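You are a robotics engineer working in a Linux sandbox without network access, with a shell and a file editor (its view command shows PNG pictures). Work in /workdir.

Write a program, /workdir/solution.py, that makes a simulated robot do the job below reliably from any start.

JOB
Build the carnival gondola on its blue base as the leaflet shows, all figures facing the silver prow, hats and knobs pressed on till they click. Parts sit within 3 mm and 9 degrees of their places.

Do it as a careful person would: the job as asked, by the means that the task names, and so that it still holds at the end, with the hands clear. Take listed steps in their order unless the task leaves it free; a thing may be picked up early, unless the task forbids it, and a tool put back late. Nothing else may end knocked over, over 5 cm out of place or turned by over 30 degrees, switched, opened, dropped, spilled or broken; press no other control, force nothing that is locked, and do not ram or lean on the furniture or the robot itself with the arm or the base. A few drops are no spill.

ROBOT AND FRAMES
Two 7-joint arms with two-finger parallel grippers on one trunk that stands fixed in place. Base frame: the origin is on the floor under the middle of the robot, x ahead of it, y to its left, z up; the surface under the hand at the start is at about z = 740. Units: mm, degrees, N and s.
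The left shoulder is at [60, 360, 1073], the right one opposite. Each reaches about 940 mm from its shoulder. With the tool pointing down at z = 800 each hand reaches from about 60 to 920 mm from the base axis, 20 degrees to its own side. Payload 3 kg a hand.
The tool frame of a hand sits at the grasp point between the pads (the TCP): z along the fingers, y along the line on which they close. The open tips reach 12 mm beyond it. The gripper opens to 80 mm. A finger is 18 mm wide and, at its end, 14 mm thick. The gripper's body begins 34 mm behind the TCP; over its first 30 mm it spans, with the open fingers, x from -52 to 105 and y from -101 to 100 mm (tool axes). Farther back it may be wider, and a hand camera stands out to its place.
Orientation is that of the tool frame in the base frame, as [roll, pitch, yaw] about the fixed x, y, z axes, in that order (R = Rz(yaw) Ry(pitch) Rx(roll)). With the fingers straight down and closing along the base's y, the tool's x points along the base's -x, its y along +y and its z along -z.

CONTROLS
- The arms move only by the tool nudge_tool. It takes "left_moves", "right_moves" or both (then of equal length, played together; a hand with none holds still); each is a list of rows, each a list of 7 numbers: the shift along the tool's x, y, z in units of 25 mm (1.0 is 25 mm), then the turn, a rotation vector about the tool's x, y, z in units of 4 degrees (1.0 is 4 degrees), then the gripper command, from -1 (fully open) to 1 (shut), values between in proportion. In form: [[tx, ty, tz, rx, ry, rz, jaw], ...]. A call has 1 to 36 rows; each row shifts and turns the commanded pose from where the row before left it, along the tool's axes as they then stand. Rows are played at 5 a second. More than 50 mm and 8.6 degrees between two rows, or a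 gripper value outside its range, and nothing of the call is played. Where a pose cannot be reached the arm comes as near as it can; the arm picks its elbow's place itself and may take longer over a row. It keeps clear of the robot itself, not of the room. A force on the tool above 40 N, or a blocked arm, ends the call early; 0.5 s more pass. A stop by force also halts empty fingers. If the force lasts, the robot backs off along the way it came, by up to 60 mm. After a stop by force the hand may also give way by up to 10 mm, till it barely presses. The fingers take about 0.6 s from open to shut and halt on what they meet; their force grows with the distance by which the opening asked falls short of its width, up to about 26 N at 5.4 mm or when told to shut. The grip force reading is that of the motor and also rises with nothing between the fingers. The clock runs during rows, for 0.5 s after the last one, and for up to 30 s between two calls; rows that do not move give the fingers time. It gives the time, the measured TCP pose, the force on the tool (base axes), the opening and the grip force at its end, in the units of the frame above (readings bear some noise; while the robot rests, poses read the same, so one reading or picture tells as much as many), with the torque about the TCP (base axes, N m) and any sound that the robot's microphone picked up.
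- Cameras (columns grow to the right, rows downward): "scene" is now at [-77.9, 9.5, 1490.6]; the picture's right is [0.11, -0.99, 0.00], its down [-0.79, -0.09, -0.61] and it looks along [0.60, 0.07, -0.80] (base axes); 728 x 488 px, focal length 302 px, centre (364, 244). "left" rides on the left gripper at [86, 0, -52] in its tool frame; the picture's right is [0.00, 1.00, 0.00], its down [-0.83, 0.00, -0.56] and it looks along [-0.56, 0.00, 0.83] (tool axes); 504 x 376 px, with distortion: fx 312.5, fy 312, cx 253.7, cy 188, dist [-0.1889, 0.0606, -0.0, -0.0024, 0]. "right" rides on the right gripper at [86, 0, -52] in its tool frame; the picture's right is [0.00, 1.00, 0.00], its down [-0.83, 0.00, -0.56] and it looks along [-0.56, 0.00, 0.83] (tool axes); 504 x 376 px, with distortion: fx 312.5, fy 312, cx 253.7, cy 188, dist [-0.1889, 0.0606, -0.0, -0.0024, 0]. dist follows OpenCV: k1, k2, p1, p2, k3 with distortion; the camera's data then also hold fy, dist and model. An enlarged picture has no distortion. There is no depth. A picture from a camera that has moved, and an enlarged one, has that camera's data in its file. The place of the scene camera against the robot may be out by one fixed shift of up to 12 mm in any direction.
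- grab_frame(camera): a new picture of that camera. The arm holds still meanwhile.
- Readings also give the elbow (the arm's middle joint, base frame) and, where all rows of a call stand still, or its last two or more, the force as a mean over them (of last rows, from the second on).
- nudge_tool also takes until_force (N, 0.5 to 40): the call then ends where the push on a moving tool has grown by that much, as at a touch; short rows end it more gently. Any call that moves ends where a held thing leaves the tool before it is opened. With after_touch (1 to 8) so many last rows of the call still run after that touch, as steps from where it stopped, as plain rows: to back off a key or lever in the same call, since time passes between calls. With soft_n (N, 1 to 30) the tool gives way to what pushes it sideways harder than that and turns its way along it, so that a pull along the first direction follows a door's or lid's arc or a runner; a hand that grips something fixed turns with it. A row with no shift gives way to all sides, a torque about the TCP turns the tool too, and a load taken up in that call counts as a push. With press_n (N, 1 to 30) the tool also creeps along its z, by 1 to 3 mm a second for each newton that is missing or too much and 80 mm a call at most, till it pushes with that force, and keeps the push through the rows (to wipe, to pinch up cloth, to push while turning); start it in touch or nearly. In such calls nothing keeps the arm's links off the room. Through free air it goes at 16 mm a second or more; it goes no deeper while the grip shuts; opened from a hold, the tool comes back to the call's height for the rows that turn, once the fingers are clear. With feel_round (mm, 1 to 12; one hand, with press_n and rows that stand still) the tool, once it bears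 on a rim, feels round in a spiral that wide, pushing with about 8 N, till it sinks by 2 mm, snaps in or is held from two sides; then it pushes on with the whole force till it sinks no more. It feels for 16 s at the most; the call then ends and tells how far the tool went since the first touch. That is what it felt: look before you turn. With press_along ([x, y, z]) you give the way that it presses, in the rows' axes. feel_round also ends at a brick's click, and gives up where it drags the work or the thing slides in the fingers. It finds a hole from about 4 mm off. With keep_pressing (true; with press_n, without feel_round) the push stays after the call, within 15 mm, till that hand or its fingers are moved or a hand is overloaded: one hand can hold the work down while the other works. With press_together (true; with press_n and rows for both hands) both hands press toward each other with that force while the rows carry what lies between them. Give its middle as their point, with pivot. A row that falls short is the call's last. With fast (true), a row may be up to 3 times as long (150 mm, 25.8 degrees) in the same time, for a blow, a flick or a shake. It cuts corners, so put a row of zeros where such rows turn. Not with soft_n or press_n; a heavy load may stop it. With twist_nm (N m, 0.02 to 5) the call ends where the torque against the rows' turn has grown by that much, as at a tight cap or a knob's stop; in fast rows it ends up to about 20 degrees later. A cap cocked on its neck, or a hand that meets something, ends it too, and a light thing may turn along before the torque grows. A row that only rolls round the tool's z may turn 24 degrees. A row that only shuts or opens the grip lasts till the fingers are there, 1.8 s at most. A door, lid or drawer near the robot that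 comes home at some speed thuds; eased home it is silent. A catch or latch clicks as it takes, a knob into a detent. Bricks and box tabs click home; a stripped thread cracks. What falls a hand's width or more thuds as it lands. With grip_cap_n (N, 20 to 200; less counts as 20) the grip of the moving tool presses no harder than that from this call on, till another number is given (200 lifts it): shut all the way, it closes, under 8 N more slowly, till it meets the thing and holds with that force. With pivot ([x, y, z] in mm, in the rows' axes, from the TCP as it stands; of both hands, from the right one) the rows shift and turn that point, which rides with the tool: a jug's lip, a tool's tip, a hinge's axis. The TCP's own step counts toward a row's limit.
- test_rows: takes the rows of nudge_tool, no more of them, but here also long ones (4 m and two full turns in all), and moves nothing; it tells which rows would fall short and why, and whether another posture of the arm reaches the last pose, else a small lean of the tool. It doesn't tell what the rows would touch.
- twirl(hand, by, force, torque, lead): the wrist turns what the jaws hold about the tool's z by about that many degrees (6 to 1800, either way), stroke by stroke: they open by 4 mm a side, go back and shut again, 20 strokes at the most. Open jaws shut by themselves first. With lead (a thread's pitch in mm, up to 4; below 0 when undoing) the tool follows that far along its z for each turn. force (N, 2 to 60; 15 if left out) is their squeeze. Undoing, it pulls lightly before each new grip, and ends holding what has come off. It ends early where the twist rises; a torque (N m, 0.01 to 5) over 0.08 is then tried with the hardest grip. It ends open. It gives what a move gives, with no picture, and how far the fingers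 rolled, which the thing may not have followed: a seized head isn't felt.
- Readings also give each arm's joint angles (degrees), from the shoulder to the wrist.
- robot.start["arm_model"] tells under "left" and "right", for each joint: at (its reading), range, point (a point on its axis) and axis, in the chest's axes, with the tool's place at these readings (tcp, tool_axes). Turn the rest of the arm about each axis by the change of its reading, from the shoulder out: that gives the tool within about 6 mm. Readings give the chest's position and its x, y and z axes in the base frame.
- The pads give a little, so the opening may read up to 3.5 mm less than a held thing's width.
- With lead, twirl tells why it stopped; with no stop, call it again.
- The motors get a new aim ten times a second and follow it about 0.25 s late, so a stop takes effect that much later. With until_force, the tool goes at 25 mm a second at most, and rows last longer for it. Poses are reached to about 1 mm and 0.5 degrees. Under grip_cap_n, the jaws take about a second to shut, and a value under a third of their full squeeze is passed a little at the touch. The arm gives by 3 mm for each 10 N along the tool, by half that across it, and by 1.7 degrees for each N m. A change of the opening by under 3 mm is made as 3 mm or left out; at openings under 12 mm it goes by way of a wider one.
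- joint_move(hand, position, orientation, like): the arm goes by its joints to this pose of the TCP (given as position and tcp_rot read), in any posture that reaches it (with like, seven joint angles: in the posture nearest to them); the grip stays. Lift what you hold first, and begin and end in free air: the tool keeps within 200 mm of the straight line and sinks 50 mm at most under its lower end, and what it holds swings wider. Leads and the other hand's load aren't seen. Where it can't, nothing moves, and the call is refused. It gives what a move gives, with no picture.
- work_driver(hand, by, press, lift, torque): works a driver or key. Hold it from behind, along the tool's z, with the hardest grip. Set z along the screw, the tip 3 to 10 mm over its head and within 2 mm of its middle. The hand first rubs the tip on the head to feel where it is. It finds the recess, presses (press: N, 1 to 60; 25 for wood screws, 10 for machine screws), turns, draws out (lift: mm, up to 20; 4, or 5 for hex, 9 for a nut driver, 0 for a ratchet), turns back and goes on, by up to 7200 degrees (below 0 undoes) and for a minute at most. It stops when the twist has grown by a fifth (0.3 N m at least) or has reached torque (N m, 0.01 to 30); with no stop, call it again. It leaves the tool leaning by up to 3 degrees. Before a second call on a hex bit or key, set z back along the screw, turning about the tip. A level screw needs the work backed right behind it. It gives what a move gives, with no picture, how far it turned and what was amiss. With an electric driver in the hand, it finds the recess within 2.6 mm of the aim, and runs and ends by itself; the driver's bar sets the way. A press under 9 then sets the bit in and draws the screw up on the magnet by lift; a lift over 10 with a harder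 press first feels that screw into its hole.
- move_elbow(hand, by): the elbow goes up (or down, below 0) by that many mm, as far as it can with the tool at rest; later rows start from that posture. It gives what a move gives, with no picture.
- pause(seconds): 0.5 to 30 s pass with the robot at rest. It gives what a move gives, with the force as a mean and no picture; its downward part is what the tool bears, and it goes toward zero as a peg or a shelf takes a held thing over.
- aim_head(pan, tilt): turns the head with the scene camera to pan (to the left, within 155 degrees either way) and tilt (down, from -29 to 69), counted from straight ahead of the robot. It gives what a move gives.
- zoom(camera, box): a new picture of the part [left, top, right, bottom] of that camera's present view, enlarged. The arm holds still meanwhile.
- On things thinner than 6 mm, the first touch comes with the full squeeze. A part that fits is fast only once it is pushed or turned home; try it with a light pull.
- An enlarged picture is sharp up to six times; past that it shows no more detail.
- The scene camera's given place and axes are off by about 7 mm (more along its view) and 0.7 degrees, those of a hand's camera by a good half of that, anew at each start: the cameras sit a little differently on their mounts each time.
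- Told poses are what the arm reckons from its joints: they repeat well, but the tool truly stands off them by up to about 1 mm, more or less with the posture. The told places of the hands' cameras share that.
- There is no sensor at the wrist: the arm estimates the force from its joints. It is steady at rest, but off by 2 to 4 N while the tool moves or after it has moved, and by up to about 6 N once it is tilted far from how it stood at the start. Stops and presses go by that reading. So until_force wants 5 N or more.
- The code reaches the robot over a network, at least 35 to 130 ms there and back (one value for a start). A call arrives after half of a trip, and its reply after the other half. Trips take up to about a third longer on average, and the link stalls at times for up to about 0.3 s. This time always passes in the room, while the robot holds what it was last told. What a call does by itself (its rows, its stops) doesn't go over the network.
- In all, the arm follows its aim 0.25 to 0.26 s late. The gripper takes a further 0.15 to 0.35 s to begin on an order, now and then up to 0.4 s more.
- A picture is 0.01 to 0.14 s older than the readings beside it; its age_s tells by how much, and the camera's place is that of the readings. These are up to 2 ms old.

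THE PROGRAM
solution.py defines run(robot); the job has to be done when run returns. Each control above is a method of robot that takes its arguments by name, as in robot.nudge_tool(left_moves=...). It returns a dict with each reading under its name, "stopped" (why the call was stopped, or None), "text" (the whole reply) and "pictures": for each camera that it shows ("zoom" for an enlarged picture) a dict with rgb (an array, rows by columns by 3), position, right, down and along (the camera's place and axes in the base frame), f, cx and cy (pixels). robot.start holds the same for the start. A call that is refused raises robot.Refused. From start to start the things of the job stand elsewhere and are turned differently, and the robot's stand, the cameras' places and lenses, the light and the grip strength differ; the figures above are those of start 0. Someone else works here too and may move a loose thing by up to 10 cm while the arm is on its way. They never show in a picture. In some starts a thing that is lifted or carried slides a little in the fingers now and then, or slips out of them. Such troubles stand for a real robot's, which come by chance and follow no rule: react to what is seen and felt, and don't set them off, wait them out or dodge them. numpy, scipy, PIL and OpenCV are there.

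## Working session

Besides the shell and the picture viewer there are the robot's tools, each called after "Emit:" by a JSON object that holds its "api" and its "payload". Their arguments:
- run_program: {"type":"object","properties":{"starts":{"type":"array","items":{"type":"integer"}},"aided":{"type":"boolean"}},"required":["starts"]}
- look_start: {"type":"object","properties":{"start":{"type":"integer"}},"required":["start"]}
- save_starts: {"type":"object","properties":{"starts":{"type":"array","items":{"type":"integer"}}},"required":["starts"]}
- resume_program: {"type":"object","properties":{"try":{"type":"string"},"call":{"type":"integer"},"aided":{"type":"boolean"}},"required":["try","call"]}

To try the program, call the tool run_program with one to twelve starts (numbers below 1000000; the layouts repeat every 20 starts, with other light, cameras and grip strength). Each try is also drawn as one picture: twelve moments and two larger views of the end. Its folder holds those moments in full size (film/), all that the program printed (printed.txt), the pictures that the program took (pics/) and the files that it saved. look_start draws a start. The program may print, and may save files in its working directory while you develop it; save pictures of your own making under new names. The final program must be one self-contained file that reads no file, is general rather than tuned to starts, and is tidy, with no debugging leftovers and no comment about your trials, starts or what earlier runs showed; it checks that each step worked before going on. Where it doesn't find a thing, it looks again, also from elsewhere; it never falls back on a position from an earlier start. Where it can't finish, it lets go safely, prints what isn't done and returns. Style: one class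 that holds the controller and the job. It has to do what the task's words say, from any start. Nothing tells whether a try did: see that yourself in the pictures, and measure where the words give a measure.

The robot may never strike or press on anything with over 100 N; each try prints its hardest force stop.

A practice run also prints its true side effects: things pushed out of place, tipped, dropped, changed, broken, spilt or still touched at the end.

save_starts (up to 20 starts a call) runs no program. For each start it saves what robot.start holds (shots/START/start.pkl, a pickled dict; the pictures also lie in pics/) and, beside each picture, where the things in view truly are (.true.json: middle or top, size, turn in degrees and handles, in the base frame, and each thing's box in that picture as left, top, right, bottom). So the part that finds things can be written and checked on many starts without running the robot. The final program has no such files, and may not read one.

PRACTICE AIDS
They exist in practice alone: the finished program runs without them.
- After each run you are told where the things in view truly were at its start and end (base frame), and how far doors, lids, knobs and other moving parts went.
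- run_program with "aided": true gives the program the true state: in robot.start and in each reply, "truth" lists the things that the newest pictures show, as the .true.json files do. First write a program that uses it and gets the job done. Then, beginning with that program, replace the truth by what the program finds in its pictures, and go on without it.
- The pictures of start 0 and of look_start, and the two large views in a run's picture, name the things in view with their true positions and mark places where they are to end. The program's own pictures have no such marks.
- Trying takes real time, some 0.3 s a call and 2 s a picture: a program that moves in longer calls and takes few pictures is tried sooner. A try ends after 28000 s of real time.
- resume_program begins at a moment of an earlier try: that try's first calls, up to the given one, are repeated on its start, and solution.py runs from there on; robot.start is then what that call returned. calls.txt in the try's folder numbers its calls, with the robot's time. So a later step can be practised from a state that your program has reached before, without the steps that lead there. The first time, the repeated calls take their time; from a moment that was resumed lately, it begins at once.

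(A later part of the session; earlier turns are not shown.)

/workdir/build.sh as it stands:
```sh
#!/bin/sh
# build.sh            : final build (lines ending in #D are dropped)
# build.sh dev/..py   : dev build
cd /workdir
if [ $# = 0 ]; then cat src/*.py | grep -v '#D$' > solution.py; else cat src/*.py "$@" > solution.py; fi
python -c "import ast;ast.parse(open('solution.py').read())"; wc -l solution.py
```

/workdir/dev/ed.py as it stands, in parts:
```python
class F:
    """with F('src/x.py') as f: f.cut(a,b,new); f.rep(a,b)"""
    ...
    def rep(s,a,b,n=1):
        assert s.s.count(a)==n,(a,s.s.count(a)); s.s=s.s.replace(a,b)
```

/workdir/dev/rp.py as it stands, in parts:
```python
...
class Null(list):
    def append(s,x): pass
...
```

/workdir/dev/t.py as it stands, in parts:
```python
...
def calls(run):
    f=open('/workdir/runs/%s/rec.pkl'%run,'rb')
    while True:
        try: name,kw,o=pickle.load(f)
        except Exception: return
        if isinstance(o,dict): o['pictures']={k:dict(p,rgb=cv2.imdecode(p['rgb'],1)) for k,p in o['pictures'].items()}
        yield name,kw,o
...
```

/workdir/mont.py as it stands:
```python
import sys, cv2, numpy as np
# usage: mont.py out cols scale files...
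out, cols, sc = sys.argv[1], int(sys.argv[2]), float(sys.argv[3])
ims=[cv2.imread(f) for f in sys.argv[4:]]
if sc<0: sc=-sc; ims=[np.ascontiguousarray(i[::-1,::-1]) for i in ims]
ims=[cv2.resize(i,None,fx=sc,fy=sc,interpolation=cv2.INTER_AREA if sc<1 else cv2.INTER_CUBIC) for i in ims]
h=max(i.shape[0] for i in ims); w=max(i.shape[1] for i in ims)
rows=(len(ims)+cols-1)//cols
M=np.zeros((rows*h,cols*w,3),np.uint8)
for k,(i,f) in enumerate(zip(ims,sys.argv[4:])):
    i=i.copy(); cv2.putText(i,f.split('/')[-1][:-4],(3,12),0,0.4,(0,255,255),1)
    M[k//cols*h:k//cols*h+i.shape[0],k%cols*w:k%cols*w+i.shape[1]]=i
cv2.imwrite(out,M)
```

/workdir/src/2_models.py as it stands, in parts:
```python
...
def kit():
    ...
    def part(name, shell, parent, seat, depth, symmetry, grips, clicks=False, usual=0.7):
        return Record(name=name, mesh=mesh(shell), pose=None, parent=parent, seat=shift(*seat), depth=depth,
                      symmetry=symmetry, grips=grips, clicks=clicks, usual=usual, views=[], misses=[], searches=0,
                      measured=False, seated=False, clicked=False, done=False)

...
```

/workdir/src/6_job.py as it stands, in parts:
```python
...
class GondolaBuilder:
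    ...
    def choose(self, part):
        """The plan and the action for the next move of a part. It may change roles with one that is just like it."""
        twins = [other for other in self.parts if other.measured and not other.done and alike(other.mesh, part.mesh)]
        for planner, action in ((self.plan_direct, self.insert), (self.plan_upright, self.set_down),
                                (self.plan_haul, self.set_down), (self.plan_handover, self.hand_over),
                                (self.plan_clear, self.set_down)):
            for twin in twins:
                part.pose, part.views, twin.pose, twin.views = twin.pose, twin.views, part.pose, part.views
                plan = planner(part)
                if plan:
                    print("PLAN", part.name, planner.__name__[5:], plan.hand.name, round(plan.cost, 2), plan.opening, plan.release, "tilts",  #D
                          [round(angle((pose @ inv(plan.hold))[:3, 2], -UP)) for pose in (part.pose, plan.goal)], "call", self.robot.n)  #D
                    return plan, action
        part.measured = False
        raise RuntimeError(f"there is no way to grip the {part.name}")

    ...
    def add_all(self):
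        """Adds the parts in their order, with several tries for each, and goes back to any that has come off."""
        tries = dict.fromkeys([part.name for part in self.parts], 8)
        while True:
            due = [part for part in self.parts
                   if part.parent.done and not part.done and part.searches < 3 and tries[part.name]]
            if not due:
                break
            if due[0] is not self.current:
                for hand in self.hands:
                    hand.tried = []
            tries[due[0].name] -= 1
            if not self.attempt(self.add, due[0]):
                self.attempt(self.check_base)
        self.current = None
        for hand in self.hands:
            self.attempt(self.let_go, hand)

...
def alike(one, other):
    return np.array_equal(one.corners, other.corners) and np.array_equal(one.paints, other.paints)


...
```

```bash
cd /workdir && for s in 227 228; do python - $s <<'E'
import sys,glob,os
L=[l.split() for l in open('runs/031_start%s/calls.txt'%sys.argv[1])]
s=''
for l in L:
    if int(l[0])%50==0: s+='\n%s(%s) '%(l[0],l[1])
    s+={'zoom':'Z','joint_move':'J','nudge_tool':'n','pause':'p'}.get(l[3],'?')
print(s)
print(sorted(int(os.path.basename(p).split('_')[0]) for p in glob.glob('runs/031_start%s/pics/*_zoom.png'%sys.argv[1])))
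E
done
```

```text
ZJJJnpZnpZnpZZnpZZZJJJJJnpZnpZnpZZnpZZZJJpZZZZZZZ
50(79.1) JJpZZJJpZZJpZZZJpZZZJJpZZZZZZJpZZJpZJpZJpZZZJpZZZJ
100(183.0) JpZZZJJpZZJJpZJpZnJnpZnnnnJJnJpZZnpZZnnnpZZnnJJJJJ
150(268.6) npZnnnnJJJnJJJnpZZZZnpZZZZnnnpZZZZnJnpZnnnnJJnnJnp
200(338.1) ZZZZnpZZZZnnnpZZZZnJJJnJJnpZnnnnJJnJJJpZZZZnpZZZZn
250(406.1) nnpZZZZnnJnpZnnnnJJnnJnpZZnpZZnnnpZZnJJnpZnnnnJJJn
300(478.1) JJnJJJnpZZnpZZnnnpZZnnJJJJJnpZnnnnJJJnJJJnpZZnpZZn
350(562.1) nnpZZnJJJnJnpZnnnnJJJnJJJpZZnpZZnnnpZZnJJJnJJnpZnn
400(639.7) nnJJJJJpZZnpZZnnnpZZnJnnnnnnJnpZnnnJJJnJJJJnJJJnpZ
450(717.8) ZnpZZnnnpZZnJnnnnnnJJJJnpZnnnnJJJJnJJnpZZZZnpZZZZn
500(793.4) nJpZZZZnpZZZZnnJpZZZZnpZZZZnnJpZZZZnpZZZZnnnJJnnnn
550(848.0) nJnpZJpZJpZJpZnJnpZnnnnJJnJpZZZZnpZZZZnnnpZZZZnJJn
600(947.9) JJnpZnnnnJJJJnJJpZZZZnpZZZZnnnpZZZZnJJnpZnnnnJJJnJ
650(1019.9) pZZZZnpZZZZnnnpZZZZnnJJJJJnpZnnnnJJJnnnnnJnpZJpZnJ
700(1097.9) JJJJnpZnnnnJJJnJJJpZZnpZZnnnpZZJJJnJnnnnnnnJnpZnnn
750(1185.8) nJJJJnnnnnJnpZJpZnJnpZnnnnJJJnJJJpZZnpZZnnnpZZnJnn
800(1263.6) nnnnJnpZZZZJpZZZZJJJJJ
[1, 8, 12, 15, 16, 20, 21, 22, 32, 36, 39, 40, 44, 45, 46, 51, 52, 53, 54, 55, 56, 57, 62, 63, 68, 69, 73, 74, 75, 79, 80, 81, 86, 87, 88, 89, 90, 91, 95, 96, 100, 103, 107, 108, 109, 112, 113, 114, 119, 120, 121, 126, 127, 132, 135, 141, 152, 153, 156, 157, 163, 164, 175, 191, 192, 193, 194, 197, 198, 199, 200, 206, 207, 208, 209, 214, 227, 228, 229, 230, 233, 234, 235, 236, 242, 243, 244, 245, 256, 269, 270, 271, 272, 275, 276, 277, 278, 283, 284, 285, 286, 293, 306, 307, 310, 311, 316, 317, 324, 342, 343, 346, 347, 352, 353, 364, 379, 380, 383, 384, 389, 390, 400, 414, 415, 418, 419, 424, 425, 435, 447, 448, 451, 452, 457, 458, 471, 490, 491, 494, 495, 500, 501, 517, 532, 533, 534, 535, 538, 539, 540, 541, 546, 547, 548, 549, 552, 553, 554, 555, 560, 561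, 562, 563, 566, 567, 568, 569, 575, 576, 577, 578, 581, 582, 583, 584, 598, 601, 604, 608, 613, 624, 625, 626, 627, 630, 631, 632, 633, 638, 639, 640, 641, 650, 664, 665, 666, 667, 670, 671, 672, 673, 678, 679, 680, 681, 687, 699, 700, 701, 702, 705, 706, 707, 708, 713, 714, 715, 716, 726, 743, 746, 755, 769, 770, 773, 774, 779, 780, 796, 814, 817, 822, 835, 836, 839, 840, 846, 847, 859, 860, 861, 862, 865, 866, 867, 868]
ZJJJnpZnpZnpZZnpZZZJJJJJnpZnpZnpZZnpZZZJJpZZZZZZZ
50(69.8) JJpZZJJpZZZJpZZJpZZJpZZZZJpZJpZJpZZJJpZZZJpZZZZJJp
100(164.8) ZJpZJpZJJpZZJpZJpZZZZZZZZZZZZZZJJJJJpZZZZZZZZZZZZZ
150(303.5) ZJJpZZZZZZZZZZJJJJJJpZZZZZZZZZJJJpZZZZZZZZZZZZZZJp
200(433.5) ZZZZZZZZZZZZZZJJpZZZZZZZZZZZZZZJpZJpZJpZJpZZZZZJpZ
250(629.8) JpZnJJnpZnnnnJJnJnpZZnpZZnnnpZZnJJJnJnpZnnnnJJJnJJ
300(708.9) JpZZZZnpZZZZnnnpZZZZnJnpZnnnnJJnnJnpZZZZnpZZZZnnnp
350(772.4) ZZZZnJJnpZnnnnJJnJJJnJJJnpZZZZnpZZZZnnnpZZZZnJnpZn
400(847.0) nnnJJJnJJnJJJnpZZnpZZnnJpZZnpZZnnJpZZnpZZnnJpZZnpZ
450(921.9) ZnnnJJJnnnnnJnpZJpZJpZJpZnJnpZnnnnJJnJpZZnpZZnnnpZ
500(1019.0) ZnnJnpZnnnJJJnJJnJJJpZZnpZZnnnpZZJJJnJnpZnnnnJJJnJ
550(1107.8) JJpZZnpZZnnnpZZnJJJnJJnpZnnnnJJJJnJJJpZZnpZZnnnpZZ
600(1187.3) nJnpZnnnnJJJnJJJJJnpZZnpZZnnnpZZnJnnnnnJnpZnnnJJnJ
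650(1267.4) JJJnJJJpZZnpZZnnnpZZnJnnnnnJJJJJnpZnnnnJJJJnJJnpZZ
700(1345.8) ZZnpZZZZnnnpZZZZnJJnJJnpZnnnnJJJJnJJpZZZZnpZZZZnnn
750(1417.1) pZZZZnJJnpZnnnnJJJnJpZZZZnpZZZZnnnpZZZZnnJnpZnnnJJ
800(1494.9) nJJJJnnnnnJnpZJpZnJnpZnnnnJJJnJJJpZZnpZZnnnpZZnJnn
850(1576.8) nnnnnJJnpZnnnnJJJJJnnnnnJnpZJpZnJnpZnnnJJJnJJJnJJJ
900(1671.4) pZZnpZZnnnpZZJJJnJnnnnnnJnpZZZZJpZZZZJJ
[1, 8, 12, 15, 16, 20, 21, 22, 32, 36, 39, 40, 44, 45, 46, 51, 52, 53, 54, 55, 56, 57, 62, 63, 68, 69, 70, 74, 75, 79, 80, 84, 85, 86, 87, 90, 95, 98, 99, 104, 105, 106, 110, 111, 112, 113, 118, 121, 125, 130, 131, 134, 138, 139, 140, 141, 142, 143, 144, 146, 147, 148, 150, 151, 152, 154, 162, 163, 164, 165, 166, 167, 168, 170, 171, 172, 174, 175, 176, 177, 182, 183, 184, 185, 186, 187, 189, 190, 191, 192, 201, 202, 203, 204, 205, 206, 207, 209, 210, 216, 217, 218, 219, 220, 221, 222, 223, 224, 225, 227, 228, 229, 230, 234, 235, 236, 237, 238, 239, 240, 241, 242, 244, 245, 246, 247, 248, 253, 254, 255, 256, 257, 258, 259, 260, 262, 263, 264, 265, 266, 268, 271, 274, 278, 282, 283, 284, 285, 286, 289, 292, 298, 310, 311, 314, 315, 320, 321, 331, 344, 345, 346, 347, 350, 351, 352, 353, 359, 360, 361, 362, 367, 379, 380, 381, 382, 385, 386, 387, 388, 394, 395, 396, 397, 403, 421, 422, 423, 424, 427, 428, 429, 430, 435, 436, 437, 438, 443, 461, 462, 465, 466, 471, 472, 475, 476, 482, 483, 486, 487, 492, 493, 496, 497, 513, 516, 519, 522, 527, 538, 539, 542, 543, 548, 549, 555, 571, 572, 575, 576, 581, 582, 590, 604, 605, 608, 609, 614, 615, 625, 640, 641, 644, 645, 650, 651, 656, 672, 673, 676, 677, 683, 684, 695, 711, 712, 715, 716, 722, 723, 738, 752, 753, 754, 755, 758, 759, 760, 761, 766, 767, 768, 769, 779, 792, 793, 794, 795, 798, 799, 800, 801, 806, 807, 808, 809, 815, 827, 828, 829, 830, 833, 834, 835, 836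, 841, 842, 843, 844, 850, 870, 873, 878, 891, 892, 895, 896, 901, 902, 917, 935, 938, 943, 959, 960, 963, 964, 970, 971, 986, 987, 988, 989, 992, 993, 994, 995]
```

```bash
cd /workdir && P=runs/031_start227/pics; Q=runs/031_start228/pics; python mont.py /tmp/m.png 4 -0.95 $(for n in 517 532 534 535 539 541 567 569 582 584; do echo $P/${n}_zoom.png; done) $(for n in 443 461 462 465 466 476 496 497 542 543; do echo $Q/${n}_zoom.png; done)
```

```text
(no output)
```

View /tmp/m.png

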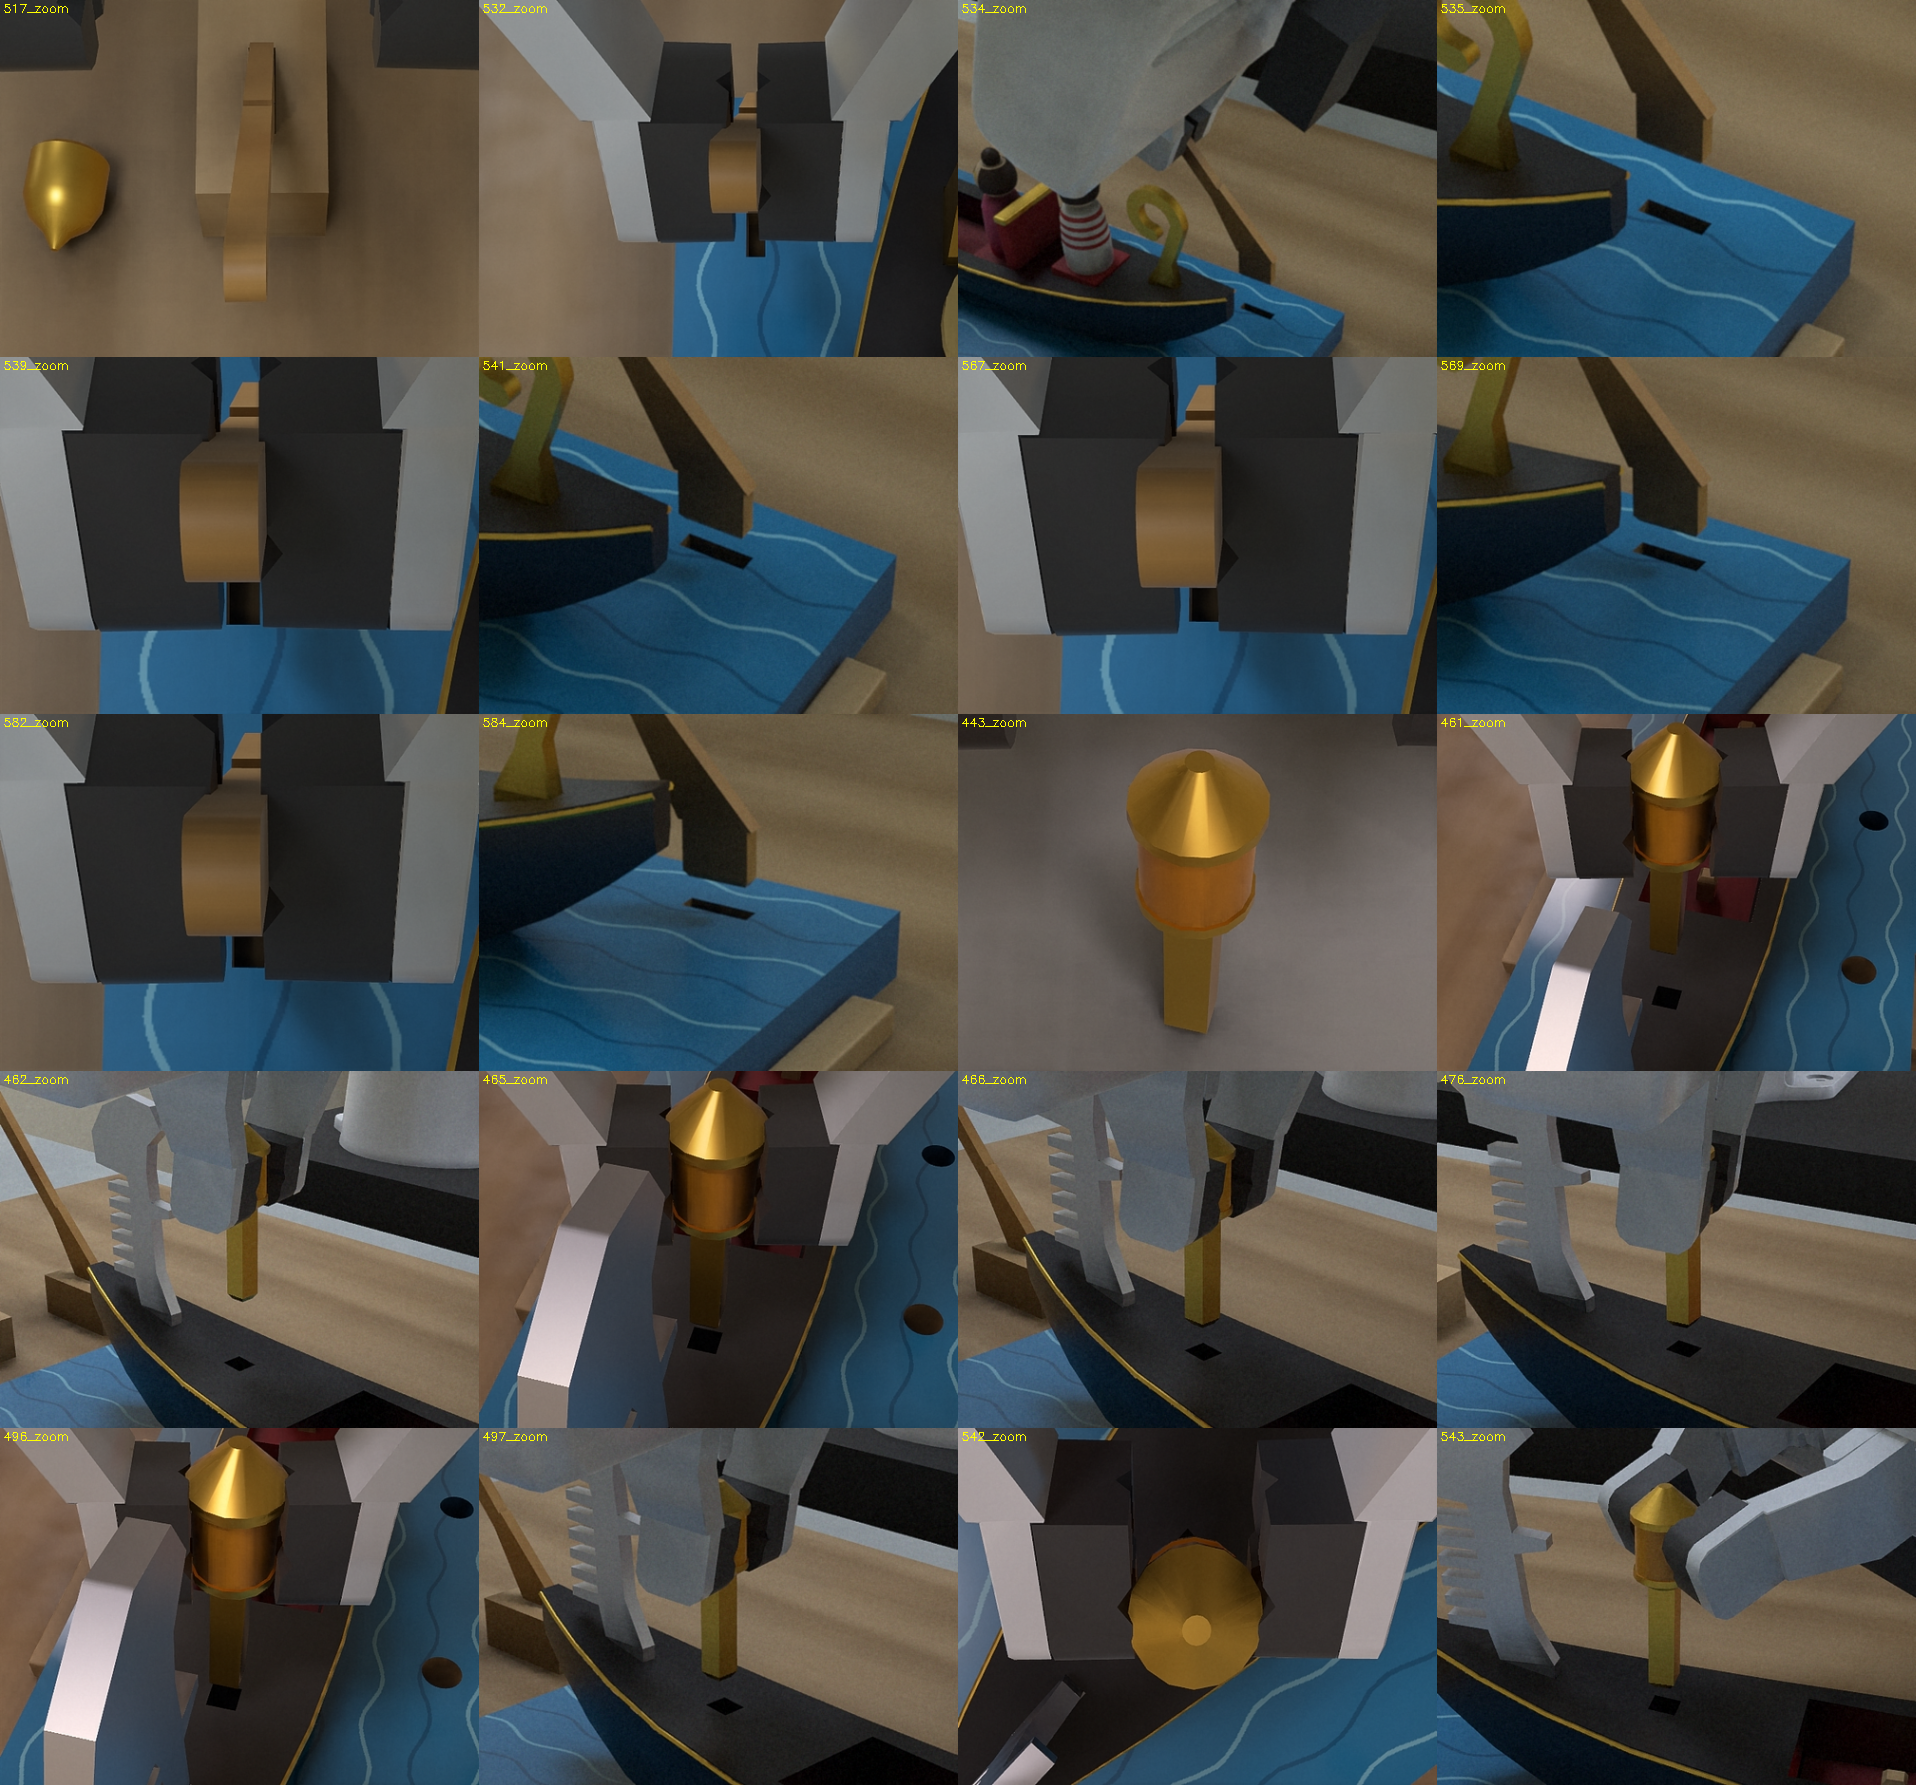

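```bash
cd /workdir && cat dev/ins.py | head -30; for r in runs/030_start*; do echo $r $(awk '/^PLAN/{p=$2" "$3} /^   in /{if($2>3.2) printf "[%s %s] ", p, $2}' $r/log.txt); done; grep -n "curl" runs/030_start213/log.txt | cut -c1-200
```

```text
import sys,re,glob,numpy as np,collections
np.set_printoptions(precision=2,suppress=True,linewidth=200)
vec=lambda k,s:np.array(re.search(k+r' ?\[(.*?)\]',s).group(1).replace(',',' ').split(),float)
T=collections.defaultdict(list); D=collections.defaultdict(list)
for pat in sys.argv[1:]:
  for f in sorted(glob.glob('/workdir/runs/%s_*/log.txt'%pat)):
    for s in open(f):
        s=s.strip()
        if s.startswith('PLAN'): cur=re.split(' (direct|upright|haul|handover|clear)',s)[0][5:]; seq=[]; T[cur].append(seq)
        elif s.startswith('size_up') and 'rel' in s: rel=vec('rel',s)
        elif s.startswith('in '): seq.append(round(float(s.split()[1]),1))
        elif s.startswith('DONE'): D[cur].append(rel)
for k,v in T.items():
    v=[s for s in v if s]; print(k,len(v),'rel',np.mean(D[k],0),'sd',np.std(D[k],0)[:3],'last',np.percentile([s[-1] for s in v],[10,50,90]),[s for s in v if len(s)>1 or s[0]>2.8])
runs/030_start201 [lantern direct 12.11]
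runs/030_start210 [hull direct 5.99] [oar direct 10.79]
runs/030_start211
runs/030_start212
runs/030_start213 [gentleman direct 9.2] [gentleman direct 9.09]
runs/030_start214
runs/030_start215
runs/030_start216
runs/030_start217 [oar direct 10.55]
runs/030_start218
10:   spot curl [0.98]
25:   inspect curl 2 1.13 [ 522.62 -259.03  754.55    0.28    0.37  -89.92] 
50:PLAN curl direct left 0.13 24 24 tilts [0, 0] call 186
54:Trouble: the curl slipped out of the fingers
56:   spot curl [0.05 0.03 0.17 0.23 0.3  0.2  0.14 1.06]
57:   inspect curl 2 1.04 [533.8  -63.17 781.61 -77.85 -38.39 -41.88] 
58:Trouble: there is no way to grip the curl
60:   inspect curl 2 0.98 [533.66 -62.92 780.41 -78.05 -38.56 -41.86] 
61:Trouble: there is no way to grip the curl
63:   inspect curl 2 1.01 [533.77 -63.03 780.6  -77.95 -38.39 -41.8 ] 
64:Trouble: there is no way to grip the curl
66:   inspect curl 2 1.06 [533.9  -63.26 781.38 -77.74 -38.32 -41.83] 
67:Trouble: there is no way to grip the curl
69:   inspect curl 2 1.12 [534.11 -63.47 781.64 -77.88 -38.31 -42.04] 
70:Trouble: there is no way to grip the curl
72:   inspect curl 2 1.13 [534.21 -63.49 781.64 -77.68 -38.34 -42.12] 
73:Trouble: there is no way to grip the curl
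75:   inspect curl 2 1.1 [534.19 -63.14 781.56 -77.67 -38.33 -42.01] 
76:Trouble: there is no way to grip the curl
211:   inspect curl 2 1.09 [538.6  -63.38 781.44 -61.48 -65.61 -69.62] 
212:PLAN curl haul right 4.66 13 25 tilts [0, 0] call 829
216:   inspect curl 2 1.1 [367.3  214.1  756.84  21.58 -80.47  24.85] 
217:PLAN curl direct right 4.06 24 30 tilts [60, 22] call 858
224:   DONE curl 0.60 1.0 t 1423.3
```

```bash
cd /workdir && python - <<'E'
exec(open('dev/ed.py').read())
with F('src/6_job.py') as f:
    f.rep('''        """The plan and the action for the next move of a part. It may change roles with one that is just like it."""
        twins = [other for other in self.parts if other.measured and not other.done and alike(other.mesh, part.mesh)]
        for planner, action in ((self.plan_direct, self.insert), (self.plan_upright, self.set_down),
                                (self.plan_haul, self.set_down), (self.plan_handover, self.hand_over),
                                (self.plan_clear, self.set_down)):
''','''        """The plan and the action for the next move of a part. It may change roles with one that is just like it.

        A detour that has been taken twice gives way to the other one."""
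        twins = [other for other in self.parts if other.measured and not other.done and alike(other.mesh, part.mesh)]
        detours = sorted([(self.plan_haul, self.set_down), (self.plan_handover, self.hand_over)],
                         key=lambda detour: part.moves.count(detour[0].__name__) // 2)
        for planner, action in ((self.plan_direct, self.insert), (self.plan_upright, self.set_down), *detours,
                                (self.plan_clear, self.set_down)):
''')
    f.rep('''                if plan:
                    print("PLAN"''','''                if plan:
                    part.moves.append(planner.__name__)
                    print("PLAN"''')
    f.rep("for part in self.parts], 8)","for part in self.parts], 12)")
with F('src/2_models.py') as f:
    f.rep("""                      measured=False, seated=False""","""                      moves=[], measured=False, seated=False""")
E
cat > dev/cases.py <<'E'
CAP=2500
BIASED={}
_S=['hull','seat','lady']
CASES={242:(_S,{'seat':[(30,65,0)]}),246:(_S,{'seat':[(30,-65,0)]})}
E
./build.sh dev/rec.py dev/cases.py dev/main.py; grep -n "add_all" -A16 src/6_job.py | sed -n 1,22p; cat dev/sum.sh
```

```text
2324 solution.py
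906:    def add_all(self):
907-        """Adds the parts in their order, with several tries for each, and goes back to any that has come off."""
908-        tries = dict.fromkeys([part.name for part in self.parts], 12)
909-        while True:
910-            due = [part for part in self.parts
911-                   if part.parent.done and not part.done and part.searches < 3 and tries[part.name]]
912-            if not due:
913-                break
914-            if due[0] is not self.current:
915-                for hand in self.hands:
916-                    hand.tried = []
917-            tries[due[0].name] -= 1
918-            if not self.attempt(self.add, due[0]):
919-                self.attempt(self.check_base)
920-        self.current = None
921-        for hand in self.hands:
922-            self.attempt(self.let_go, hand)
--
930:            self.add_all()
931-            self.attempt(self.review)
932:            self.add_all()
933-        for hand in self.hands:
#!/bin/sh
# dev/sum.sh RUNNO : one-line-per-event summary of the logs
cd /workdir/runs
for d in $1_start*; do echo "== $d"; python - $d/log.txt <<'P'
import sys,re
L=open(sys.argv[1]).read().split('\n'); o=[]; ins=0; cur=''
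for l in L:
    s=l.strip()
    if s.startswith('PLAN'):
        ins=0; cur=re.split(' (direct|upright|haul|handover|clear)',s)[0][5:]
        if 'direct' not in s: o.append('['+s[5:].split(' tilts')[0]+']')
    elif s.startswith('in '): ins+=1
    elif s.startswith('DONE'):
        w=s.split()
        if ins>1 or float(w[-4])>2.3 or float(w[-3])>3: o.append('%s x%d'%(s,ins))
    elif s.startswith('size_up'):
        m=[float(x) for x in re.search(r'moved \[(.*?)\]',s).group(1).split()]
        if float(s.split()[1])<.62 or max(map(abs,m[:3]))>2.5 or max(map(abs,m[3:5]))>3.2: o.append('su %s %s %s'%(cur,s.split()[1],[round(x,1) for x in m]))
    elif s.startswith(('Trouble','NOT DONE','END','REFUSED','no observer','Traceback')) or 'Error' in s: o.append(s[:170])
    elif s.startswith('#') and 'snap' not in s and 'as much as was asked' not in s: o.append(s[:170])
print(' | '.join(o))
P
done
```

```bash
cd /workdir && cat > dev/cases.py <<'E'
CAP=2500
BIASED={}
CASES={242:(None,{'seat':[(45,65,0)]}),246:(None,{'seat':[(45,65,0)]})}
E
./build.sh dev/rec.py dev/cases.py dev/main.py
```

```text
2323 solution.py
```

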